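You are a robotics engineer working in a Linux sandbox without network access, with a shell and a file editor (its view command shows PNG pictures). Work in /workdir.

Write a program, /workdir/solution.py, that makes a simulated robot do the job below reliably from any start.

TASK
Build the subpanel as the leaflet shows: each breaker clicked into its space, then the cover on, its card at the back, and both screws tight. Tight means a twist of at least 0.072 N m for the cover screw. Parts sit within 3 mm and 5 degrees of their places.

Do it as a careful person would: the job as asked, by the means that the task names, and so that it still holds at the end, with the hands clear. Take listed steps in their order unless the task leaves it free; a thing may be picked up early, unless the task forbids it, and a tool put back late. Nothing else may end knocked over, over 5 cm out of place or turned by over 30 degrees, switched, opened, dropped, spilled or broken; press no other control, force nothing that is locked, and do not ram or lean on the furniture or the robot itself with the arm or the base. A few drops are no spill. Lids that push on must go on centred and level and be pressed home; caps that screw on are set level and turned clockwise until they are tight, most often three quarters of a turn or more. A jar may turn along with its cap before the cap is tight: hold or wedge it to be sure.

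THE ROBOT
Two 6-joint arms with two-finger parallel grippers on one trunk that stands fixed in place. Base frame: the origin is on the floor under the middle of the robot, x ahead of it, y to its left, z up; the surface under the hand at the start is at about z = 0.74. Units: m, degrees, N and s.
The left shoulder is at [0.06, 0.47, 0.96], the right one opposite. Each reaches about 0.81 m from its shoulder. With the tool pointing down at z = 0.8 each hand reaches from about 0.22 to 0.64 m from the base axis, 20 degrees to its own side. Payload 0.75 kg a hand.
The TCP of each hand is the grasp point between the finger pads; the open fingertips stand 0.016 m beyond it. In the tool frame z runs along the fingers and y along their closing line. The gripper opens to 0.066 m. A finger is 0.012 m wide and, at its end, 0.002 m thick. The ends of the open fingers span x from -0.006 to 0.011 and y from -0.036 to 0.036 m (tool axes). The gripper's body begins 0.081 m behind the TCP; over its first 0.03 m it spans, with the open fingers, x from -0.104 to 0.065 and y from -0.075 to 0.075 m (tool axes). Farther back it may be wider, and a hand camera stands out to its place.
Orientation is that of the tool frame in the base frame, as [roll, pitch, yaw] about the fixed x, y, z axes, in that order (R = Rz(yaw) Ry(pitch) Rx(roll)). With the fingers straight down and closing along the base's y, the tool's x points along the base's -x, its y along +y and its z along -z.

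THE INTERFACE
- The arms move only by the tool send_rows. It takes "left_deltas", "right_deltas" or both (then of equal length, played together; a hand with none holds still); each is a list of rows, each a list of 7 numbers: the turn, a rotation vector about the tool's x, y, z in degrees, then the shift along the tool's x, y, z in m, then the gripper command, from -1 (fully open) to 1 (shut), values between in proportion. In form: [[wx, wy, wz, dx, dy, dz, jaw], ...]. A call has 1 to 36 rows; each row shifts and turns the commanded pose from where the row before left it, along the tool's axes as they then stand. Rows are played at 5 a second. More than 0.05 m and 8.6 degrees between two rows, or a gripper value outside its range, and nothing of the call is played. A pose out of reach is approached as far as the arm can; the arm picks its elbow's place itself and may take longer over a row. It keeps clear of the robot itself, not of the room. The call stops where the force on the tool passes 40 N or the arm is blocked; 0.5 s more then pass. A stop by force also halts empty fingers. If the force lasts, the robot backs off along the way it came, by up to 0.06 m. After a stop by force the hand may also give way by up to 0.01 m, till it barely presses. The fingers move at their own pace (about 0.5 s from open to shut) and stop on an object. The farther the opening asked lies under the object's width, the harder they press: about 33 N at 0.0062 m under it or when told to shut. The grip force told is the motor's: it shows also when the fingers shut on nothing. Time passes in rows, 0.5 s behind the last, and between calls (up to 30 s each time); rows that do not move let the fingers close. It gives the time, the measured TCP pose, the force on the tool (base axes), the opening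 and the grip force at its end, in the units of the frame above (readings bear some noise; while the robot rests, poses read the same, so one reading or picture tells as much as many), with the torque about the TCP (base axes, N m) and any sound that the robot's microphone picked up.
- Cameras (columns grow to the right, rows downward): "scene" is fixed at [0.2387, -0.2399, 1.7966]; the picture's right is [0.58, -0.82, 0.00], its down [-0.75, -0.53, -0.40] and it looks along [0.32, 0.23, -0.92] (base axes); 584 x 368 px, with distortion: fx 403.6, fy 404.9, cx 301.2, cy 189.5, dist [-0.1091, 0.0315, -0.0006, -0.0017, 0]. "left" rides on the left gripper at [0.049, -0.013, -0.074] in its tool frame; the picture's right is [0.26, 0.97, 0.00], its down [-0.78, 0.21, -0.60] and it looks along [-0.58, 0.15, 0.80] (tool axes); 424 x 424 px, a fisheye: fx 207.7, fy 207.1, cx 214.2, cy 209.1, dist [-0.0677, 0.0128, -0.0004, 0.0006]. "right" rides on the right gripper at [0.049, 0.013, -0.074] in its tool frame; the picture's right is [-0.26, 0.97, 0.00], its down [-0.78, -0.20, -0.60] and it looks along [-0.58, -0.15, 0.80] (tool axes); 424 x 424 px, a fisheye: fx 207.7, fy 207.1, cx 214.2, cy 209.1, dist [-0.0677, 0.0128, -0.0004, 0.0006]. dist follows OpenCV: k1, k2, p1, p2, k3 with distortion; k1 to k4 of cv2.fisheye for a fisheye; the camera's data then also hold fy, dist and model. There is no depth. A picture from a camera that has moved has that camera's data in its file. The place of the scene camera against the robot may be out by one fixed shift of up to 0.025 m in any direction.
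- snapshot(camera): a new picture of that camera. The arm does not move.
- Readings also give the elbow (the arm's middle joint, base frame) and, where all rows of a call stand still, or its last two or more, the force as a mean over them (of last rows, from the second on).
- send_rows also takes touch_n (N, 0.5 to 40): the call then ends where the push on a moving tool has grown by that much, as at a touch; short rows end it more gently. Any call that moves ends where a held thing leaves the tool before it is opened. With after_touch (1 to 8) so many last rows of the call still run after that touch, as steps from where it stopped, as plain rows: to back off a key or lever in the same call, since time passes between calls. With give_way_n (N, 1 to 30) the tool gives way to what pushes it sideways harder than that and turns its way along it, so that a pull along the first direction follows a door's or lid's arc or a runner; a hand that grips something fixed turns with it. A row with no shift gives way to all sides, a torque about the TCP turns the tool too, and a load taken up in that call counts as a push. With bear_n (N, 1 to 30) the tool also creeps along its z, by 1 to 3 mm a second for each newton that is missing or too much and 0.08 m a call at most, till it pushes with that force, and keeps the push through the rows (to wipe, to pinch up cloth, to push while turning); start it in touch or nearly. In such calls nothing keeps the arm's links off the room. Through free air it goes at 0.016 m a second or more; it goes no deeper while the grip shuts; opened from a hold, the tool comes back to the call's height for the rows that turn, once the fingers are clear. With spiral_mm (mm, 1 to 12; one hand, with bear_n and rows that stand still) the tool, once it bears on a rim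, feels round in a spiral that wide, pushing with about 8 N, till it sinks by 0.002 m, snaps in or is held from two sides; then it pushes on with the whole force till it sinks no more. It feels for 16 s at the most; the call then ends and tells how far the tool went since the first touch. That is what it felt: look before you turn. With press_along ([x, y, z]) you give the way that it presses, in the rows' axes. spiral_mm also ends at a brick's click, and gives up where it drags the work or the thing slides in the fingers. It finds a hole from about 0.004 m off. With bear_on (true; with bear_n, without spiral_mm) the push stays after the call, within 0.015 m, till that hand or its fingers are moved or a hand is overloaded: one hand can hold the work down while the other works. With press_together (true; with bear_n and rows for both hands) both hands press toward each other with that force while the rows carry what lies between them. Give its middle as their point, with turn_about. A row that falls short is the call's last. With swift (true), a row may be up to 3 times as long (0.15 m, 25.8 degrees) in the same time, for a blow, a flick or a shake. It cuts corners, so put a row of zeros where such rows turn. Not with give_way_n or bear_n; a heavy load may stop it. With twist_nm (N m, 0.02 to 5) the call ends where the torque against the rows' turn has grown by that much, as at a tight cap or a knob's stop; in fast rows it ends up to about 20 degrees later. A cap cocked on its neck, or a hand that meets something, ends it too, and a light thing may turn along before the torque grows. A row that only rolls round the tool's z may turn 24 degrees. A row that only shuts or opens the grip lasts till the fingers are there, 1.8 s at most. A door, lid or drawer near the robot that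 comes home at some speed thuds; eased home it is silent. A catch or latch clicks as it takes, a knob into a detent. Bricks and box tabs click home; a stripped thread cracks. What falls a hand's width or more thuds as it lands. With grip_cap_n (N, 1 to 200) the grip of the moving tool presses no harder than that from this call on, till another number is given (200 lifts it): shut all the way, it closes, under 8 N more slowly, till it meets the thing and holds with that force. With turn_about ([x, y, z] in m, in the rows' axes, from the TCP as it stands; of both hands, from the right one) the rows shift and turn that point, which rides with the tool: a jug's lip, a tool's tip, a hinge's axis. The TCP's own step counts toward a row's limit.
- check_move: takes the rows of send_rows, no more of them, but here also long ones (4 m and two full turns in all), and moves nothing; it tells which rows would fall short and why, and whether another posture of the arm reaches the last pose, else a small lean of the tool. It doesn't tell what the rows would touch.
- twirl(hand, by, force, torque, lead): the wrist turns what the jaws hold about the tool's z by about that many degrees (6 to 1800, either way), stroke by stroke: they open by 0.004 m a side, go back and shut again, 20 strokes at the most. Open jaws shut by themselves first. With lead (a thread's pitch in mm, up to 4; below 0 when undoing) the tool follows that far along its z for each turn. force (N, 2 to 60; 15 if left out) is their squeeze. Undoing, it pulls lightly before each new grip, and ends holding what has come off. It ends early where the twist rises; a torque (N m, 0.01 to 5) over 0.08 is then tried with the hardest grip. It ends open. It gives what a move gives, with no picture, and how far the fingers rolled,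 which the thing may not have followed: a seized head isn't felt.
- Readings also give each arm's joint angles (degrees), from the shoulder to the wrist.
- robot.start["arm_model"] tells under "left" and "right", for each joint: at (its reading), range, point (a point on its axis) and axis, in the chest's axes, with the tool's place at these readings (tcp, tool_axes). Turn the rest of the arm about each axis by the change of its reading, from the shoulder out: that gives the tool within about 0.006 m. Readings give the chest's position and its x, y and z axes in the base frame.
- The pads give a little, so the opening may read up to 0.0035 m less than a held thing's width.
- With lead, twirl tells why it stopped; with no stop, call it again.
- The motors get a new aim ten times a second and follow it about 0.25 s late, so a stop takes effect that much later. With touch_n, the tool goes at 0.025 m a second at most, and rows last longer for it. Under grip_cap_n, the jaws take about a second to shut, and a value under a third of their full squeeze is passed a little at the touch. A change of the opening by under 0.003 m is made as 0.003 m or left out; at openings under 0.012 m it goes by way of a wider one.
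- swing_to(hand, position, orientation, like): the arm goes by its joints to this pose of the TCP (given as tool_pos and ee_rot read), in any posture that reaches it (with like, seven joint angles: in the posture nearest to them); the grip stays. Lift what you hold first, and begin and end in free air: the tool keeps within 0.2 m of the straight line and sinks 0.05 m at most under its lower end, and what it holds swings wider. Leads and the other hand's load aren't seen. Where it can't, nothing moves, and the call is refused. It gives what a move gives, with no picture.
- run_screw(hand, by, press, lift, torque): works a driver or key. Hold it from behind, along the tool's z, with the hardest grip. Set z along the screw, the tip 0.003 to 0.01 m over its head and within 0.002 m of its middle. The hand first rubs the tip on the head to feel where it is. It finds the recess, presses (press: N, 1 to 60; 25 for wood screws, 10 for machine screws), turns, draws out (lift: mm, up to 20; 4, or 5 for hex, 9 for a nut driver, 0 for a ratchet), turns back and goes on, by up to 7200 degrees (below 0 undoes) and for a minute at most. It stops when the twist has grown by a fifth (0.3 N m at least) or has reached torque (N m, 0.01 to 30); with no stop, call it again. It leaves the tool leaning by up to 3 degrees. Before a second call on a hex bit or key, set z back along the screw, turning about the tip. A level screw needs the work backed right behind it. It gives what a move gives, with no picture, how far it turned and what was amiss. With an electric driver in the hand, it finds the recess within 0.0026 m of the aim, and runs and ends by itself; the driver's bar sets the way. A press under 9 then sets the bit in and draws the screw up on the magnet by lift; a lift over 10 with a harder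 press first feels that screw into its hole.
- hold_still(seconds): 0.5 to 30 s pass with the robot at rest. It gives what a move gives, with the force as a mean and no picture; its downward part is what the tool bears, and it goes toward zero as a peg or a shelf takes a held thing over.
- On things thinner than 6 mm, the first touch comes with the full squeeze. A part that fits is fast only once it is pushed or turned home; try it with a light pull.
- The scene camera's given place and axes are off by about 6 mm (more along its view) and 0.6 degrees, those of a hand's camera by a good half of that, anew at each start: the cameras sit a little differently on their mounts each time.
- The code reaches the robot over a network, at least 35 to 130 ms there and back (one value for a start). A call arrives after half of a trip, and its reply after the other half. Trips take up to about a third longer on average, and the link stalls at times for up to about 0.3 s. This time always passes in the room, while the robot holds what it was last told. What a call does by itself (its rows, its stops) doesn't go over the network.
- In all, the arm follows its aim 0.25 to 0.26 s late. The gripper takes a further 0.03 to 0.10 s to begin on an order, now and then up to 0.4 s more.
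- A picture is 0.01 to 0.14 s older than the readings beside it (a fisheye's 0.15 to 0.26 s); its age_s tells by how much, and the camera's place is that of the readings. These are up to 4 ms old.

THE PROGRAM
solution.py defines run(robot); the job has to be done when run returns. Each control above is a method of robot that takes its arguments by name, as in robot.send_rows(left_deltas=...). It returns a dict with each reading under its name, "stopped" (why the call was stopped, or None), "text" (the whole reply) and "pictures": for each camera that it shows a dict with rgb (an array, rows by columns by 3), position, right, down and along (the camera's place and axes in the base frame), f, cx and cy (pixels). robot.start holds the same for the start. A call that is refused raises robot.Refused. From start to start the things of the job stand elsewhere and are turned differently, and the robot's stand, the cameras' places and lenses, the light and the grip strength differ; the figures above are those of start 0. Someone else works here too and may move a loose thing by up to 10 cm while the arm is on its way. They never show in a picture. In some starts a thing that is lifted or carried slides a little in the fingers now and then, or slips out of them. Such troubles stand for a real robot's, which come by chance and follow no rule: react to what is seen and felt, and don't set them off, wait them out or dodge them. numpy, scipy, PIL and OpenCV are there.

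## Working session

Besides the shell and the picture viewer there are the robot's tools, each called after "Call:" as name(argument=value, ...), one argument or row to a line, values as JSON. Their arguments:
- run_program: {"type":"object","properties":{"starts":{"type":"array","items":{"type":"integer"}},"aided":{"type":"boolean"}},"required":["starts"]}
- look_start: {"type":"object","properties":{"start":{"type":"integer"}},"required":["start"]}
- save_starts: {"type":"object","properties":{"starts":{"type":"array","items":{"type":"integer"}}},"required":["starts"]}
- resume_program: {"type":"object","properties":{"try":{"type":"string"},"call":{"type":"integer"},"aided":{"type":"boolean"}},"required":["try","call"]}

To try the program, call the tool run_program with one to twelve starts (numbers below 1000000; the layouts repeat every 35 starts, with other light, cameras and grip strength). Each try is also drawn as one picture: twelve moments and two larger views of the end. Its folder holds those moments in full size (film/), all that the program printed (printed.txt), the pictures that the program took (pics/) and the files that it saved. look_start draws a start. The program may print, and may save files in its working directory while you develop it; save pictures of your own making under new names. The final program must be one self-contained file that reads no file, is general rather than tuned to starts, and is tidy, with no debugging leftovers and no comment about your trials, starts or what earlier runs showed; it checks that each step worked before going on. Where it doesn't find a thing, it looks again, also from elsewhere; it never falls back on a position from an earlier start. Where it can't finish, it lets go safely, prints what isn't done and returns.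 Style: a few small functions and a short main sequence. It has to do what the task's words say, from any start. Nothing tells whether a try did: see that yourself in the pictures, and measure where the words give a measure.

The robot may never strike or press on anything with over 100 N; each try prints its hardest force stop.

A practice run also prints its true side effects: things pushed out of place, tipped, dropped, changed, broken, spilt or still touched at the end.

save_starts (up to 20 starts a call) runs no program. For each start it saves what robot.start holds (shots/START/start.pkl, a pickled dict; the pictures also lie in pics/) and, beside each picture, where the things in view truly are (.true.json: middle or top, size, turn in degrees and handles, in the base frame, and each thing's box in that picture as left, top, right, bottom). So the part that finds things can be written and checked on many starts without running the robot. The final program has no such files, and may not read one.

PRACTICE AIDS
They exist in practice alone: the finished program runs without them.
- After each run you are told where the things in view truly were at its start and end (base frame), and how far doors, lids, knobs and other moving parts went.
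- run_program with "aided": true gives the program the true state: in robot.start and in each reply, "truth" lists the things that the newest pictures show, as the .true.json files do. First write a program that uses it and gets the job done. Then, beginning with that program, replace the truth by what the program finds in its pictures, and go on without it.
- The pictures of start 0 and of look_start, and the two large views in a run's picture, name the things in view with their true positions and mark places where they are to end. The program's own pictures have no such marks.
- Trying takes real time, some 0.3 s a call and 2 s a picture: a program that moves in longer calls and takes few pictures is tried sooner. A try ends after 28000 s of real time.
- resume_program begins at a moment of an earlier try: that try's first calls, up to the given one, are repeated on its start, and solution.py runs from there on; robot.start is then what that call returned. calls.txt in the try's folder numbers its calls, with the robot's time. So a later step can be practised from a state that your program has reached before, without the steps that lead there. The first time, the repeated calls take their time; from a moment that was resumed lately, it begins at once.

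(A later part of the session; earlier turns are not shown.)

```bash
cd /workdir && cat src/l_screws.py src/m_driver.py src/n_main.py src/z_dev.py
```

```text
# ---------------------------------------------------------------- the screws

NARROW = 0.014
PITCH = 0.0008
TAPS = np.array([(0, 0), (0.8, 0), (-0.8, 0), (0, 0.9), (0, -0.9), (1.6, 0), (-1.6, 0), (1, 1.5), (-1, -1.5), (-1, 1.5), (1, -1.5)]) / 1000


def over_hole(shop, grip, side):
    """A screw's frame in the box, tip on the cover's face, that gives the right hand the most room with this grip."""
    arm, box, options = shop.right, shop.one("box"), []
    for yaw in range(0, 360, 5):
        M = box.pose @ hole(side) @ frame(rot(Z, yaw)) @ grip.frame
        if reaches(arm, lifted(M, 0.02), 5) and reaches(arm, lifted(M, -0.01), 5):
            room = hand_at(lifted(M, -0.009), NARROW).room(shop.named("box", "stand", "leaflet"), 0.002)
            options.append((-room, strain(arm, M), yaw))
    if not options or min(options)[0] > 0.002:
        raise Setback("the hand does not reach the screw hole")
    log("facing", min(options), arm.joints_for(box.pose @ hole(side) @ frame(rot(Z, min(options)[2])) @ grip.frame))
    return hole(side) @ frame(rot(Z, min(options)[2]))


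def screw_grip(shop, screw, others, margin=0.003):
    """A grip from which the right hand's camera looks along the screw, or None."""
    grips = [grip for grip in (grips_for(screw) if upright(screw) else screw_grips(43))[1::2]
             if reaches(shop.right, screw.pose @ grip.frame, 1000 * margin) and can_grip(shop.right, screw, grip, others, margin)]
    return min(grips, key=lambda grip: strain(shop.right, screw.pose @ grip.frame), default=None)


def fetch_screw(shop):
    """A screw that lies fit to be taken, with the grip for it."""
    for _ in range(6):
        screws = shop.named("screw")
        for screw in screws:
            grip = screw_grip(shop, screw, shop.others(screw))
            if grip:
                return screw, grip
        if not (any(move(shop, screw, [None], screw_grip, home={"left": (0.5, 0), "right": (0.46, -0.42)}) for screw in screws)
                or any(make_room(shop, screw) for screw in screws) or any(shove(shop, screw) for screw in screws)):
            break
    raise Setback("no screw can be taken")


def tap_in(arm, M):
    """Lowers a held screw on its hole and sweeps its tip about while it sinks; tells whether it went in."""
    def depth():
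        return M[2, 3] - arm.tool[2, 3]
    arm.line(lifted(M, 0.002), 0.002, free=False)
    arm.settle(lifted(M, 0.002), 0.5, 3)
    log("hover", gap(M, arm.tool) * [1000, 1000, 1000, 1, 1, 1], arm.force)
    for aim in (0.002, 0.004, 0.006, 0.008, 0.01):
        arm.line(lifted(M, -aim), 0.001, free=False)
        if depth() < aim - 0.001:
            arm.send([arm.command + [0, 0, 0, 0, 0, 4 * np.sin(np.radians(angle))] for angle in range(30, 361, 30)])
        log("  tap", aim, gap(M, arm.tool) * [1000, 1000, 1000, 1, 1, 1], arm.force)
        if depth() < aim - 0.0025:
            break
    return depth() > 0.0075


def enter_screw(shop, side):
    arm, box, (screw, planned) = shop.right, shop.one("box"), fetch_screw(shop)
    grip = take(shop, arm, screw, planned)
    check_hold(arm, screw, planned)
    place = over_hole(shop, grip, side) @ grip.frame
    travel(shop, arm, lifted(box.pose @ place, 0.02), [(screw, grip)])
    for height in (0.009, 0.005):
        sight_in(shop, arm, screw, grip)
        advance(arm, lifted(box.pose @ place, height), 0.004)
    onward = unit((box.pose @ place)[:3, 2] * [1, 1, 0])
    for along, across in TAPS:
        M = shift(*along * onward + across * np.cross(Z, onward)) @ box.pose @ place
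        if tap_in(arm, M):
            let_go(arm, grip._replace(opening=NARROW + 0.002))
            note(shop, arm.look(), screw.at(box.pose @ hole(side) @ shift(0, 0, -0.011)), "entered")
            return shop.things.remove(screw)
        arm.line(lifted(arm.tool, M[2, 3] + 0.005 - arm.tool[2, 3]), 0.002, free=False)
        sight_in(shop, arm, screw, grip)
    raise Setback("the screw does not find its hole")


def twirl(arm, M):
    """Comes down on a screw's head, turns it clockwise and goes back; gives the angle, None if no head was felt."""
    arm.settle(arm.above(M, arm.tool[2, 3] - M[2, 3]), 1.0, 3)
    arm.dip(M[2, 3] - arm.tool[2, 3])
    arm.settle(M, 0.8, 4)
    a = gap(M, arm.tool)[:3] * 1000
    start, angle, slack = arm.q[5], None, 0.0
    if abs(arm.grip(0) - 0.0075) < 0.002:
        arm.send([arm.command + ROLL * step for step in range(50, 301, 50)], twist_nm=0.09)
        angle = arm.q[5] - start
    log("twirl", a.round(1), arm.opening, angle and round(angle), (gap(M, arm.tool)[:3] * 1000).round(1), round(arm.twist, 2), (arm.reply["stopped"] or "")[30:60])
    arm.grip(NARROW)
    for _ in range(4):
        if arm.tool[2, 3] < M[2, 3] + 0.006:
            slack = arm.dip(M[2, 3] + 0.009 - arm.tool[2, 3], slack)
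    arm.follow([arm.q + ROLL * back for back in np.linspace(0, arm.joints_for(M)[5] - arm.q[5], 8)[1:]])
    return angle


def run_down(shop, side):
    """Runs a screw down with the fingertips till its head meets the cover; tells whether there was one in the hole."""
    arm, box, turned, stops, misses = shop.right, shop.one("box"), 0, 0, 0

    def over(height):
        return pointing(arm.hand, (box.pose @ hole(side))[:3, 3] + (TIP[2, 3] + height) * Z, roll=-150)
    arm.grip(NARROW)
    travel(shop, arm, over(0.03))
    confirm(shop, arm.look(), box)
    advance(arm, over(0.013))
    while turned < 2700 and stops < (2 if turned > 1900 else 4) and misses < 4:
        confirm(shop, arm.look(), box)
        angle = twirl(arm, over(max(0.0013, 0.004 - PITCH * turned / 360 - 0.001 * misses)))
        if angle is None:
            misses += 1
        else:
            turned, stops = turned + angle, stops + (angle < 280)
    arm.line(over(0.04))
    note(shop, arm.look(), Thing("screw", SCREW, box.pose @ hole(side) @ shift(0, 0, -0.0185)), "run down", turned)
    return turned > 1000 or stops > 1


def put_screw_in(shop, side):
    """Gets a screw into one hole and down on the cover. One that is seen nowhere may stand in the hole already."""
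    if not (missing(shop, ["screw"]) and run_down(shop, side)):
        enter_screw(shop, side)
        if not run_down(shop, side):
            raise Setback("the screw is not in its hole")
    shop.screws[side] = "down"
    shop.kit.remove(next(part for part in shop.kit if part.name == "screw"))


# ---------------------------------------------------------------- the screwdriver

POINT = -0.102 * Z
PADS = shift(0.005, 0, 0.004)
DRIVING_Y = -0.185
STROKE = 170
BEARING = 7
TIGHT = 0.22
UPRIGHT = (1000, 1000, 0, 0.3, 0.3, 0.1)
AIMS = np.array([(0, 0), (0, 0), (0, 2), (0, -2), (2, 0), (-2, 0)]) / 1000


def push_box(shop):
    """Pushes the closed box along by its left wall, till the right hand reaches both screws with the driver."""
    arm = shop.left
    for _ in range(4):
        box = shop.one("box")
        way = shift(0, DRIVING_Y - box.pose[1, 3], 0)
        if way[1, 3] > -0.025:
            return
        grip = min(pinches((0, 138.5, 35), rot(X, -50) @ -Z, X, 0, 66), key=lambda grip: strain(arm, box.pose @ grip.frame))
        clear_away(shop, [zone([box, box.at(box.pose @ way @ way), hand_at(backed(box.pose @ grip.frame, 0.035), OPEN)])])
        arm.grip(OPEN)
        travel(shop, arm, backed(box.pose @ grip.frame, 0.035))
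        arm.line(box.pose @ way @ grip.frame, 0.006, free=False)
        log("pushed", gap(box.pose @ way @ grip.frame, arm.tool) * [1000, 1000, 1000, 1, 1, 1], arm.force)
        box.pose = box.pose @ shift(0, apply(inv(box.pose @ grip.frame), arm.tool[:3, 3]) @ grip.frame[1, :3], 0)
        arm.line(backed(arm.tool, 0.04), free=False)
        travel(shop, shop.right, next(vantages(shop.right, apply(box.pose, (0, 0, 0.07)), 0.22, shop.things)))
        confirm(shop, shop.right.look(), box, SEEN_BEFORE * 2, AROUND)
    raise Setback("the box cannot be pushed along")


def driver_grip(shop, driver, others, margin=0.003):
    """A grip on the handle in which the right hand leans toward the driver's point, or None."""
    grips = [grip for tilt in (45, 35, 25) for toward in [rot(Y, -tilt) @ -X] for grip in sorted(
        pinches(63 * Z + 9 * toward, toward, Y, 32, 14), key=lambda grip: strain(shop.right, driver.pose @ grip.frame))]
    return next((grip for grip in grips if reaches(shop.right, driver.pose @ grip.frame, 1000 * margin)
                 and can_grip(shop.right, driver, grip, others, margin)), None)


def fetch_driver(shop):
    for _ in range(4):
        driver = shop.one("driver")
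        grip = driver_grip(shop, driver, shop.others(driver))
        if grip:
            return driver, grip
        if not (move(shop, driver, [X], driver_grip, home={"left": (0.5, 0), "right": (0.45, -0.5)})
                or make_room(shop, driver) or fish_out(shop, driver) or shove(shop, driver)):
            break
    raise Setback("the screwdriver cannot be taken")


def swivelled(grip, degrees):
    """The grip once the thing has turned about the fingers' closing line."""
    return grip._replace(frame=grip.frame @ PADS @ frame(rot(Y, -degrees)) @ inv(PADS))


def point_at(place, R, grip):
    """The tool frame, turned by R, that has the held driver's point at a place."""
    return frame(R, place - R @ apply(inv(grip.frame), POINT))


def straighten(shop, driver, grip):
    """Swivels the held driver against the box's end wall till its point is on the hand's axis; gives the new grip."""
    arm, box, (x, _, z) = shop.right, shop.one("box"), apply(inv(grip.frame), POINT)
    R, wall = box.pose[:3, :3] @ rot(Z, -90 * np.sign(x)) @ DOWN, apply(box.pose, (0, -0.141, 0.045))
    grips = [swivelled(grip, angle) for angle in np.linspace(0, -heading((z, x)), int(abs(x) / 0.005) + 2)]
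    travel(shop, arm, point_at(wall - 0.025 * box.pose[:3, 1], R, grip), [(driver, grip)])
    check_hold(arm, driver, grip)
    arm.carried, arm.swivelled = [(driver, grips[-1])], True
    path = between(arm.tool, point_at(wall, R, grip), 0.005) + [point_at(wall, R, grip) for grip in grips]
    arm.follow([arm.joints_for(M) for M in path], free=False)
    arm.line(shift(*-0.04 * box.pose[:3, 1]) @ arm.tool, free=False)
    return grips[-1]


def black_point(view, guess):
    """Where, level with a guess, the driver's black point shows against the bench."""
    places = guess + grid(-0.025, 0.025, -0.025, 0.025, 0.0004, 0).reshape(-1, 3)
    side, light = unit(np.cross(Z, guess - view.camera[:3, 3])), view.tones[..., 0].copy()

    def shade(across, heights):
        offsets = [(a * side + z * Z) / 1000 for a, z in itertools.product(across, heights)]
        return sample(light, view.pixels(places[:, None] + offsets)).mean(1)
    contrast = np.min([shade([0], (-5, -7)), shade([5], (0, 4)), shade([-5], (0, 4))], axis=0) - shade((-1, 0, 1), (1, 3, 5))
    near = norm(places - places[contrast.argmax()], axis=1) < 0.005
    return np.average(places[near], axis=0, weights=np.maximum(contrast[near] - 0.7 * contrast.max(), 1e-9))


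def watch_point(shop, driver, grip, spot):
    """The circle that the left camera sees the driver's point run as the wrist rolls: its radius and its height."""
    arm, length = shop.right, apply(inv(grip.frame), POINT)[2]
    shown = [pointing("right", spot + length * Z, roll=roll) for roll in (135, 45, -45, -135)]
    around = shop.others(driver) + [hand_at(M, arm.opening) for M in shown]
    M = next((M for M in vantages(shop.left, spot + 0.02 * Z, 0.15, around) if hand_at(M, OPEN).middle[1] > spot[1] + 0.06), None)
    if M is None:
        return None
    travel(shop, shop.left, M)
    shop.left.parked = True
    travel(shop, arm, shown[0], [(driver, grip)])
    turns, offsets = [], []
    for M in shown:
        arm.line(M, 0.027)
        arm.rest()
        check_hold(arm, driver, grip)
        axis, view = apply(arm.tool, length * Z), shop.left.look()
        turns += list(np.c_[arm.tool[:2, :2], np.eye(2)])
        offsets += list((black_point(view, axis) - axis)[:2])
        note(shop, view, driver.at(arm.tool @ inv(grip.frame)), "side")
    park(shop, arm)
    park(shop, shop.left)
    circle, sight_line = np.linalg.lstsq(turns, offsets, rcond=None)[0], axis - view.camera[:3, 3]
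    longer = circle[2:] @ sight_line[:2] * sight_line[2] / (sight_line[:2] @ sight_line[:2])
    log("circle", circle * 1000, (turns @ circle - offsets) * 1000, "length", length * 1000, longer * 1000, sight_line, arm.opening)
    return np.r_[circle[:2], length + longer] if abs(turns @ circle - offsets).max() < 0.002 else None


def find_point(shop, driver, grip):
    """The grip on the driver, with its point measured and near the hand's axis."""
    for x, y in ((0.16, 0.03), (0.17, -0.01), (0.15, 0.06)) * 2:
        if abs(apply(inv(grip.frame), POINT)[0]) > 0.012:
            grip = straighten(shop, driver, grip)
        before, point = apply(inv(grip.frame), POINT), watch_point(shop, driver, grip, apply(shop.one("box").pose, (x, y, 0.035)))
        if point is not None:
            R = Rotation.align_vectors([PADS[:3, 3] - point], [Z])[0].as_matrix()
            grip = grip._replace(frame=shift(*POINT) @ inv(frame(R, point)))
            if abs(point[0]) < 0.012 and abs(point - before)[2] < 0.006:
                return grip
    raise Setback("the screwdriver's point is not seen")


class Driving:
    """The held driver upright over a screw. Only the shoulder raises and lowers it, so that its point keeps its way."""

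    def __init__(self, shop, driver, grip, side):
        self.arm, self.driver, self.grip, self.slack, self.touched = shop.right, driver, grip, np.zeros(6), False
        self.point, self.head = inv(grip.frame) @ shift(*POINT), shop.one("box").pose @ hole(side)
        self.yaw = min(range(0, 360, 3), key=lambda yaw: abs(self.arm.joints_for(self.over(0.02, yaw=yaw))[5] + STROKE / 2))
        travel(shop, self.arm, self.over(0.03, yaw=self.yaw), [(driver, grip)])
        driver.pose = self.arm.tool @ inv(grip.frame)
        confirm(shop, self.arm.look(), shop.one("box"))
        self.head = shop.one("box").pose @ hole(side) @ shift(0, 0, 0.003)

    def over(self, height, offset=(0, 0), yaw=0):
        return self.head @ frame(rot(Z, yaw), (*offset, height)) @ inv(self.point)

    @property
    def height(self):
        return (self.arm.tool @ self.point)[2, 3] - self.head[2, 3]

    def bear(self, angle, place=None):
        """Bears down while it turns the driver clockwise with its point kept at a place."""
        arm, J = self.arm, self.arm.jacobian(self.point)
        path = np.linspace(arm.q, arm.q + ROLL * angle, int(abs(angle) / 8) + 2)[1:]
        path[:, 1] -= COMPLIANCE[1] * BEARING * np.degrees(J[2, 1])
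        for q in path if angle else ():
            M = forward(arm.hand, q * (1 - LIFT) + arm.q * LIFT + arm.error[:6]) @ self.point
            q[[0, 4]] += np.linalg.solve(J[:2, [0, 4]], place - M[:2, 3])
        arm.follow(path, self.slack, free=False)
        check_hold(arm, self.driver, self.grip)

    def touch(self):
        """Lowers the point till it stays put, and takes that for the height of the head."""
        heights = [1, 1, 1, self.height]
        while len(heights) < 20 and -0.012 < heights[-1] < heights[-4] - 0.001:
            if heights[-1] > max(0.005, heights[-2] - 0.001):
                self.slack = self.slack + 0.12 * LIFT
            self.bear(0)
            heights.append(self.height)
        log("  set", (np.array(heights[3:]) * 1000).round(1), (((self.arm.tool @ self.point)[:2, 3] - self.head[:2, 3]) * 1000).round(1), self.arm.force)
        self.head, self.touched = lifted(self.head, max(self.height, 0) if self.touched else self.height), True

    def tighten(self, offset):
        """Sets the point on the head, turns it and draws it out; tells whether the screw got tight."""
        arm, twists, T = self.arm, [0, 0], []
        self.slack = arm.aim(self.over(0, offset, self.yaw), (0.028, 0.018, 0.008 if self.touched else 0.012), self.point, UPRIGHT)
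        self.touch()
        start, place = arm.q[5], (arm.tool @ self.point)[:2, 3]
        while len(twists) < 30 and arm.q[5] - start < STROKE + 40 * (twists[-1] > 0.08) and min(twists[-2:]) < TIGHT:
            self.bear(25 if twists[-1] < 0.08 else 5, place)
            twists.append(arm.twist)
            T.append(f"{arm.q[5] - start:.0f}:{arm.twist:.2f}/{self.height * 1000:.1f}")
        for _ in range(5):
            if arm.twist > 0.09:
                self.bear(-2.5, place)
        log("  turn", *T, "unwound", round(arm.q[5] - start), round(arm.twist, 2), arm.opening, arm.force, (((arm.tool @ self.point)[:2, 3] - place) * 1000).round(1))
        arm.dip(0.02 - self.height, point=self.point)
        return min(twists[-2:]) > TIGHT


def lay_down(shop, arm, driver, grip, place):
    """Sets the swivelled driver's point on the bench and lowers the hand till the grip is as it was at first."""
    M, side, now = place.pose @ grip.frame, np.sign(apply(inv(grip.frame), POINT)[0]), arm.carried[0][1]
    spot = apply(place.pose, POINT) * [1, 1, 0] + BENCH * Z
    path = [point_at(spot, M[:3, :3], swivelled(now, side * angle)) for angle in range(-6, 90, 2)]
    path = [F for F in path if F[2, 3] > M[2, 3] + 0.001]
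    travel(shop, arm, lifted(path[0], 0.02), arm.carried)
    arm.follow([arm.joints_for(F) for F in between(arm.tool, path[0], 0.005) + path], free=False)
    log("laid", gap(path[-1], arm.tool) * [1000, 1000, 1000, 1, 1, 1], arm.force)
    let_go(arm, grip)
    driver.pose = place.pose
    confirm(shop, arm.look(), driver, 2 * SEEN_BEFORE, AROUND)


def tighten_screws(shop):
    driver, grip = fetch_driver(shop)
    take(shop, shop.right, driver, grip)
    for side in (1, -1) * 3:
        if shop.screws[side] != "tight":
            grip = find_point(shop, driver, grip)
            work = Driving(shop, driver, grip, side)
            if any(work.tighten(offset) for offset in AIMS):
                shop.screws[side] = "tight"
    set_down(shop)
    for side in shop.screws:
        if shop.screws[side] != "tight":
            shop.screws[side] = "loose"
            shop.kit.append(Thing("screw", SCREW, np.eye(4)))
    if "loose" in shop.screws.values():
        raise Setback("a screw does not get tight")


def screw_cover(shop):
    push_box(shop)
    for side in shop.screws:
        if shop.screws[side] == "loose":
            put_screw_in(shop, side)
            checkpoint(shop, f"in{side}")
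    tighten_screws(shop)


# ---------------------------------------------------------------- the job

KIT = ("box", "cover", "leaflet", "driver", "screw", "screw", *[colour for colour, _ in ORDER])
STEPS = [*[(f"the {colour} breaker at space {int(space)}", insert_breaker, colour, space) for colour, space in ORDER],
         ("the cover", put_cover_on), ("the screws", screw_cover)]


def run(robot):
    shop = Workshop(robot, KIT)
    for number, (_, step, *arguments) in enumerate(STEPS):
        if not persist(shop, step, *arguments):
            print("not done:", ", ".join(what for what, *_ in STEPS[number:]))
            break
        checkpoint(shop, number)
    for arm in shop.arms:
        park(shop, arm)


# ---- development only
def note(*a): pass
def log(*a): pass
def checkpoint(*a): pass
def keep(*a): pass
```

```bash
cd /workdir && cat src/h_act.py src/k_cover.py
```

```text
# ---------------------------------------------------------------- looking, taking and putting

# Hand poses about the shoulder: azimuth toward the middle, radius, height, lean, slant and roll.
SURVEY = ((-8, 0.36, 0.96, -10, 15, 0), (15, 0.32, 0.98, -15, -20, 45), (52, 0.42, 0.97, -10, 0, 85),
          (55, 0.55, 0.93, 15, 20, 115), (36, 0.65, 0.92, 35, 0, 160), (5, 0.65, 0.92, 35, 0, 160),
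          (12, 0.50, 0.94, 5, -25, 70), (25, 0.52, 0.92, -5, 0, 0), (52, 0.52, 0.96, -5, -10, -20),
          (35, 0.40, 0.95, 10, 25, -70), (0, 0.50, 0.94, 15, -20, -105), (18, 0.65, 0.92, 35, 0, -160))
TRIES = 8
WEIGHTS = {"cover": 4.8, "green": 2.0, "screw": 0.0}
SEEN_BEFORE = np.array([0.005, 0.005, 0.0005, 0.2, 0.2, 4])
AROUND = ((15, 0), (-15, 0), (0, 15), (0, -15))
ONE_SPACE_OFF = [(0, 25.4 * spaces) for spaces in (-3, -2, -1, 1, 2, 3)]


class Setback(Exception):
    """A step has gone wrong, and the things have to be found again."""


class Workshop:
    """The arms, the things as they were last seen, and the parts that are not yet built in."""

    def __init__(self, robot, kit):
        self.arms = self.right, self.left = Arm(robot, "right"), Arm(robot, "left")
        self.kit = [Thing(name, SOLIDS[name], np.eye(4)) for name in kit]
        self.things, self.stale, self.calibrated, self.middle = [], True, False, None
        self.swings, self.screws = itertools.cycle((0, -12, 8, -5, 4)), {-1: "loose", 1: "loose"}

    def named(self, *names):
        return [thing for thing in self.things if thing.name in names]

    def one(self, name):
        if not self.named(name):
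            raise Setback(f"the {name} is not in sight")
        return self.named(name)[0]

    def others(self, thing):
        return [other for other in self.things if other is not thing]

    def use_up(self, part):
        self.things.remove(part)
        self.kit.remove(next(other for other in self.kit if other.name == part.name))


def travel(shop, arm, M, load=()):
    """Takes a hand over everything to a tool frame, with the other arm out of the way."""
    for other in shop.arms:
        if other is not arm and not other.parked:
            park(shop, other)
    arm.parked, arm.carried = False, load
    if not cross(shop, arm, M):
        raise Setback(f"the {arm.hand} arm was stopped on its way")


def cross(shop, arm, M):
    things = [thing for thing in shop.things if thing not in [held for held, _ in arm.carried]]
    if arm.unsure:
        arm.line(overhead(arm, arm.tool, arm.carried, things))
        arm.sync()
    return arm.follow(route(arm, M, arm.carried, things))


def park(shop, arm):
    arm.parked = True
    M = pointing(arm.hand, SHOULDER[arm.hand] * [1, 1.1, 0] + [0.26, 0, 1.02])
    cross(shop, arm, overhead(arm, M, arm.carried, []))


def tour(shop, arm, swing):
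    """Pictures of this arm's half of the bench, and with each where the camera sits on the hand as read."""
    side, shots = -np.sign(SHOULDER[arm.hand][1]), []
    arm.grip(OPEN)
    for azimuth, radius, height, lean, slant, roll in SURVEY:
        spot = SHOULDER[arm.hand] * [1, 1, 0] + radius * rot(Z, side * (azimuth + swing))[:, 0] + height * Z
        travel(shop, arm, pointing(arm.hand, spot, lean, side * slant, side * roll))
        arm.rest()
        picture = arm.picture()
        shots.append((picture, inv(read_pose(arm.reply, arm.hand)) @ camera_frame(picture)))
    if not shop.calibrated:
        arm.mount = nudged(arm.mount, np.mean([gap(arm.mount, mount) for _, mount in shots], axis=0))
    return [arm.view(picture) for picture, _ in shots]


def look_round(shop, point, distance, count, apart=18, first=None):
    """Close views of a point from several sides, by the first or else the nearest hand that gets them."""
    views = []
    for arm in sorted(shop.arms, key=lambda arm: (arm is not first, norm(point - SHOULDER[arm.hand]))):
        for M in itertools.islice(vantages(arm, point, distance, shop.things), 40):
            toward = unit(point - (M @ arm.mount)[:3, 3])
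            if len(views) < count and all(toward @ unit(point - view.camera[:3, 3]) < np.cos(np.radians(apart)) for view in views):
                arm.grip(OPEN)
                travel(shop, arm, M)
                views.append(arm.look())
        if len(views) > count / 2:
            break
    return views


def inspect(shop, screw, arm=None, turns=range(0, 360, 10)):
    """Looks closely at what may be a screw; tells whether it is one."""
    views, before = look_round(shop, screw.middle, 0.125, 3, first=arm), screw.pose
    views = [over_steel(view, shop.one("box")) for view in views] if on_cover(screw) else views
    match = fit_screw(screw, views, shop.things, turns) if views else 0
    for view in views:
        note(shop, view, screw, "inspect", match, before)
    return match > 0.35


def hunt(shop, part, spots):
    """Looks closely at some spots for a part that may lie on, in or against other things."""
    known, best = shop.things, (0.25, None)
    for spot in np.multiply(spots, [1, 1, 0]) + BENCH * Z:
        if best[0] < 0.4:
            shop.things = known + [Thing("unknown", UNKNOWN, shift(*spot))]
            views = look_round(shop, spot + 0.04 * Z, 0.23, 7, 27)
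            shop.things = known
            for _ in range(3):
                if views and best[0] < 0.4:
                    best = max(best, search(part, views, known, spot), key=lambda hit: hit[0])
            for view in views:
                note(shop, view, best[1], "hunt", best[0])
    known += filter(None, best[1:])


def hunt_on_cover(shop, side):
    box = shop.one("box")
    views = look_round(shop, (box.pose @ hole(side))[:3, 3], 0.125, 3)
    refine(box, views, shop.things, SEEN_BEFORE)
    match, screw = find_on_cover(views, box, side) if views else (0, None)
    for view in views:
        note(shop, view, screw, "on cover", match)
    if match > 0.45:
        shop.things.insert(0, screw)


def missing(shop, names):
    return [part for number, part in enumerate(shop.kit) if part.name in names
            and len(shop.named(part.name)) <= [other.name for other in shop.kit[:number]].count(part.name)]


def survey(shop):
    """Finds everything on the bench, looking again from elsewhere while a part is missing."""
    views, before = [], shop.things
    for swing in itertools.islice(shop.swings, 3):
        views += tour(shop, shop.right, swing) + tour(shop, shop.left, swing)
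        if not shop.calibrated:
            errors = {arm.hand: arm.error for arm in shop.arms}
            calibrate(views, {arm.hand: arm.mount for arm in shop.arms}, errors)
            shop.right.error, shop.left.error, shop.calibrated = errors["right"], errors["left"], True
        shop.things = find_things(views, shop.kit, before) + [Thing("stand", STAND, np.eye(4))]
        for part in missing(shop, ("cover", "driver", *COLOURS)) if before else ():
            gone = [thing.middle for thing in before if thing.name == part.name and not covered(thing.middle, shop.named(part.name))]
            hunt(shop, part, gone + [shop.one("box").middle])
        if not missing(shop, ("box", "cover", "driver", *COLOURS)):
            break
    shop.middle = shop.one("box").middle[1] if shop.middle is None else shop.middle
    shop.things += find_holder(views, shop.things, (0.4, 0.8, shop.middle - 0.55, shop.middle + 0.55))
    for screw in find_screws(views, shop.things, (0.2, 0.82, shop.middle - 0.6, shop.middle + 0.6))[:6]:
        if missing(shop, ["screw"]) and inspect(shop, screw):
            shop.things.append(screw)
    for side, state in shop.screws.items():
        if state == "loose" and missing(shop, ["screw"]) and not shop.named("cover"):
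            hunt_on_cover(shop, side)
    shop.stale = False
    keep(views, shop)
    log("surveyed", *[(t.name, t.middle.round(3)) for t in shop.things])


def confirm(shop, view, thing, loose=SEEN_BEFORE, guesses=(), about=None):
    """Corrects the pose of a thing that should be in this view; `guesses` are shifts (mm) to try besides."""
    others, best = shop.others(thing), (0.07, None)
    start = levelled(thing.pose, BENCH) if thing.name == "box" else thing.pose
    for number, guess in enumerate([(0, 0), *guesses]):
        option = thing.at(shift(*rot(Z, heading(start[:3, 0])) @ np.r_[guess, 0] / 1000) @ start)
        edges = refine(option, [view], others, loose, about, (16, 6, 3))
        match = (edges > 0.3) * edges * agreement(option, [view], others) / (1.15 if number else 1)
        best = max(best, (match, option.pose), key=lambda hit: hit[0])
    before, thing.pose = thing.pose, thing.pose if best[1] is None else best[1]
    note(shop, view, thing, "confirm", best[0], before)
    if best[1] is None:
        raise Setback(f"the {thing.name} is not where it was")


def check_hold(arm, thing, grip):
    if abs(arm.opening - grip.width) > min(0.005, grip.width / 4):
        raise Setback(f"the {thing.name} is not in the fingers")


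def held_as(shop, arm, view, thing, grip):
    """The grip as the hand's camera shows it."""
    check_hold(arm, thing, grip)
    thing.pose = before = view.tool @ inv(grip.frame)
    if thing.name == "screw":
        return grip
    options = {reach: thing.at(before) for reach in ((6, 3), (12, 5, 3), (24, 8, 3))}
    match, reach = max((refine(option, [view], shop.others(thing), IN_HAND, view.tool @ TIP, reach) - reach[0] / 500, reach)
                       for reach, option in options.items())
    thing.pose = options[reach].pose if match > 0.3 else before
    note(shop, view, thing, "held", match, before)
    return grip._replace(frame=inv(thing.pose) @ view.tool)


def advance(arm, M, step=0.006):
    """Goes straight to a tool frame; if something is in the way it backs off and keeps clear of that frame from then on."""
    start = arm.tool
    if not arm.line(M, step) or arm.settle(M, 3, 3) > 8:
        log("blocked", gap(arm.tool, M) * [1000, 1000, 1000, 1, 1, 1], arm.force)
        arm.blocked.append(M)
        arm.line(start, free=False)
        raise Setback(f"something is in the {arm.hand} hand's way")


def approach(shop, arm, thing, grip):
    """Brings the open fingers round a thing."""
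    arm.grip(grip.opening)
    travel(shop, arm, backed(thing.pose @ grip.frame, 0.035))
    if thing.name != "screw":
        confirm(shop, arm.look(), thing, guesses=ONE_SPACE_OFF if thing.name == "box" else AROUND)
    M = lifted(thing.pose @ grip.frame, 0.002 * (thing.name == "screw"))
    advance(arm, backed(M, 0.025))
    advance(arm, M)
    arm.settle(M, 1.2, 3)


def pinch_screw(shop, arm, screw, grip):
    """Picks up a screw right after a close look, since it hardly shows between the fingers; gives the grip."""
    if not inspect(shop, screw, arm, range(-20, 21, 10)):
        raise Setback("the screw is not where it was")
    approach(shop, arm, screw, grip)
    arm.press([screw.pose @ grip.frame] * 2, -1.5 * Z * (not upright(screw)))
    width = 0.0035 if arm.grip(0) < 0.005 else grip.width
    centring = apply(inv(grip.frame), HEAD)[1] - apply(inv(arm.tool) @ screw.pose, HEAD)[1]
    screw.pose = shift(*centring * arm.tool[:3, 1]) @ screw.pose
    note(shop, arm.look(), screw, "pinched", arm.opening)
    grip = Grip(inv(screw.pose) @ arm.tool, width, grip.opening)
    arm.line(raised(arm.hand, arm.tool, 0.016), 0.004, free=False)
    return grip


def take(shop, arm, thing, grip):
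    """Grips a thing; gives the grip as it came out."""
    if thing.name == "screw":
        grip = pinch_screw(shop, arm, thing, grip)
    else:
        approach(shop, arm, thing, grip)
        arm.grip(0)
    arm.load, arm.holding = WEIGHTS.get(thing.name, 1.0), (thing, grip, thing.at(thing.pose))
    note(shop, None, thing, "taken", arm.opening, arm.tool @ inv(grip.frame))
    check_hold(arm, thing, grip)
    return grip


def let_go(arm, grip):
    arm.load, arm.holding, arm.carried, arm.swivelled = 0.0, None, (), False
    arm.grip(grip.opening)
    arm.line(backed(arm.tool, 0.035), 0.006, free=False)


def put(shop, arm, thing, grip, place):
    travel(shop, arm, lifted(place.pose @ grip.frame, 0.025), [(thing, grip)])
    grip = held_as(shop, arm, arm.look(), thing, grip)
    M = place.pose @ grip.frame
    advance(arm, lifted(M, 0.005))
    arm.settle(lifted(M, 0.005), 1.5, 2)
    arm.line(lifted(M, -0.0015), 0.002, free=False)
    let_go(arm, grip)
    thing.pose = place.pose
    if thing.name != "screw":
        confirm(shop, arm.look(), thing)
    elif not inspect(shop, thing):
        raise Setback("the screw has rolled away")


def set_down(shop):
    """Empties both hands: what is still held goes back to where it was taken."""
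    for arm in shop.arms:
        arm.parked = False
    for arm in shop.arms:
        if arm.holding and arm.opening > 0.003:
            with contextlib.suppress(Setback):
                (lay_down if arm.swivelled else put)(shop, arm, *arm.holding)
        if arm.holding:
            thing, grip, _ = arm.holding
            thing.pose = arm.tool @ inv(grip.frame)
            let_go(arm, grip)


def persist(shop, step, *arguments):
    """Does a step; after a setback it empties the hands, looks round and tries again. Tells whether it got done."""
    for _ in range(TRIES):
        try:
            if shop.stale:
                survey(shop)
                pick_up_strays(shop)
            step(shop, *arguments)
            return True
        except Setback as setback:
            log("SETBACK", setback)
            set_down(shop)
            shop.stale = True
    return False


# ---------------------------------------------------------------- the cover

HANGING = np.array([0.005, 0.005, 0.005, 3, 3, 3])
LEVEL = (1000, 1000, 0, 0.8, 0.8, 1.5)
STANDING = np.array([0.005, 0.005, 0.002, 0.5, 0.5, 3])


def light_enough(shop, cover):
    """Whether the cover lies so near the left shoulder that this can lift it."""
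    return norm((cover.middle - SHOULDER["left"])[:2]) < 0.54 or cover.middle[2] > BENCH + 0.025


def lid_grip(shop, cover, others, margin=0.003):
    """A grip with which the left hand can both take the cover and set it on the box, or None."""
    arm, seat = shop.left, shop.one("box").pose @ LID
    for grip in leaning(TAB, X, (40, 30), 10.6, 20) if light_enough(shop, cover) else ():
        M = seat @ grip.frame
        if (M[1, 2] < 0 and reaches(arm, M, 5) and reaches(arm, lifted(M, 0.04), 5)
                and reaches(arm, cover.pose @ grip.frame, 1000 * margin) and can_grip(arm, cover, grip, others, margin)):
            return grip
    return None


def slide_cover(shop, cover):
    """Slides the cover by its tab toward the left shoulder; tells whether there was a way."""
    arm, others = shop.left, shop.others(cover)
    for spot, grip in itertools.product(((0.47, 0.28), (0.5, 0.36), (0.45, 0.22), (0.54, 0.3)), grips_for(cover)):
        goal = resting(cover, np.r_[spot, 0], 0)
        if (can_grip(arm, cover, grip, others) and can_grip(arm, goal, grip, others, 0.01)
                and not in_the_way(others, cover, goal.pose, 0.01)):
            drag(shop, arm, cover, grip, goal.pose)
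            return True
    return False


def fetch_cover(shop):
    """Brings the cover to where it can be lifted onto the box; gives it with the grip for that."""
    for _ in range(6):
        cover = shop.one("cover")
        grip = lid_grip(shop, cover, shop.others(cover))
        if grip:
            return cover, grip
        if light_enough(shop, cover):
            moved = move(shop, cover, [Z], lid_grip, home={"left": (0.44, 0.3), "right": (0.5, 0)})
        else:
            moved = slide_cover(shop, cover)
        if not (moved or make_room(shop, cover) or shove(shop, cover)):
            break
    raise Setback("the cover cannot be taken")


def watch_box(shop):
    """Leaves the right hand where its camera sees the box, clear of the cover and the left hand to come."""
    arm, box = shop.right, shop.one("box")
    seat = box.pose @ LID
    coming = [Thing("cover", COVER, lifted(seat, height) @ shift(0, -0.02, 0)) for height in (0, 0.04, 0.08)]
    M = next((M for M in vantages(arm, apply(seat, (0, -0.06, 0)), 0.21, shop.things + coming)
              if apply(inv(seat), hand_at(M, OPEN).middle)[1] < -0.2), None)
    if M is None:
        raise Setback("the box cannot be watched")
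    arm.grip(OPEN)
    travel(shop, arm, M)
    arm.rest()
    arm.parked = True
    confirm(shop, arm.look(), box, STANDING, ONE_SPACE_OFF)


def watched(shop, cover, grip):
    """The grip on the cover as both cameras show it."""
    arm = shop.left
    held_as(shop, arm, arm.look(), cover, grip)
    view, before = shop.right.look(), cover.pose
    match = refine(cover, [view], shop.things + [hand_at(arm.tool, arm.opening)], HANGING, reach=(16, 6, 3))
    note(shop, view, cover, "watched", match, before)
    log("  off", gap(shop.one("box").pose @ LID, cover.pose) * [1000, 1000, 1000, 1, 1, 1])
    if match < 0.3:
        raise Setback("the cover is not seen over the box")
    return grip._replace(frame=inv(cover.pose) @ arm.tool)


def off_seat(shop, cover):
    """How far the cover's worst corner is from its place on the box."""
    return abs(apply(inv(shop.one("box").pose @ LID) @ cover.pose, COVER.corners) - COVER.corners).max()


def lower_cover(shop, cover, grip):
    """Taps the held cover on the box till it drops over the rim and the breakers; tells whether it did."""
    arm, seat = shop.left, shop.one("box").pose @ LID
    advance(arm, lifted(seat @ watched(shop, cover, grip).frame, 0.032))
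    for x, y in np.vstack([NUDGES[:1], NUDGES]):
        point = inv(watched(shop, cover, grip).frame)
        M = arm.above(seat @ shift(x, y, 0.009) @ inv(point), -0.006, point)
        slack = arm.aim(M, (0.026, 0.018, 0.012), point, LEVEL)
        for height in (0.004, 0, -0.004):
            arm.dip(height + gap(arm.tool @ point, M @ point)[2], slack, point)
            log("  tap", height, gap(seat, arm.tool @ point) * [1000, 1000, 1000, 1, 1, 1], arm.force)
            if gap(M @ point, arm.tool @ point)[2] > height + 0.0035:
                break
        watched(shop, cover, grip)
        if off_seat(shop, cover) < 0.0045:
            return True
        arm.dip(0.016, point=point)
    return False


def seated(shop, cover):
    """Whether a close look shows the cover down on the box at all four corners."""
    box = shop.one("box")
    if off_seat(shop, cover) > 0.012:
        return False
    views = look_round(shop, apply(box.pose, (0, 0, 0.07)), 0.2, 3)
    box.pose = levelled(box.pose, BENCH)
    for thing, loose in ((cover, HANGING), (box, STANDING), (cover, HANGING)):
        match = refine(thing, views, shop.things, loose)
    for view in views:
        note(shop, view, cover, "seated", match, box.pose @ LID)
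    return match > 0.3 and off_seat(shop, cover) < 0.003


def put_cover_on(shop):
    for _ in range(4):
        if seated(shop, shop.one("cover")):
            return build_in(shop, shop.one("cover"), LID)
        station_box(shop)
        cover, grip = fetch_cover(shop)
        watch_box(shop)
        take(shop, shop.left, cover, grip)
        travel(shop, shop.left, lifted(shop.one("box").pose @ LID @ grip.frame, 0.055), [(cover, grip)])
        if not lower_cover(shop, cover, grip):
            break
        let_go(shop.left, grip)
    raise Setback("the cover does not go down on the box")
```

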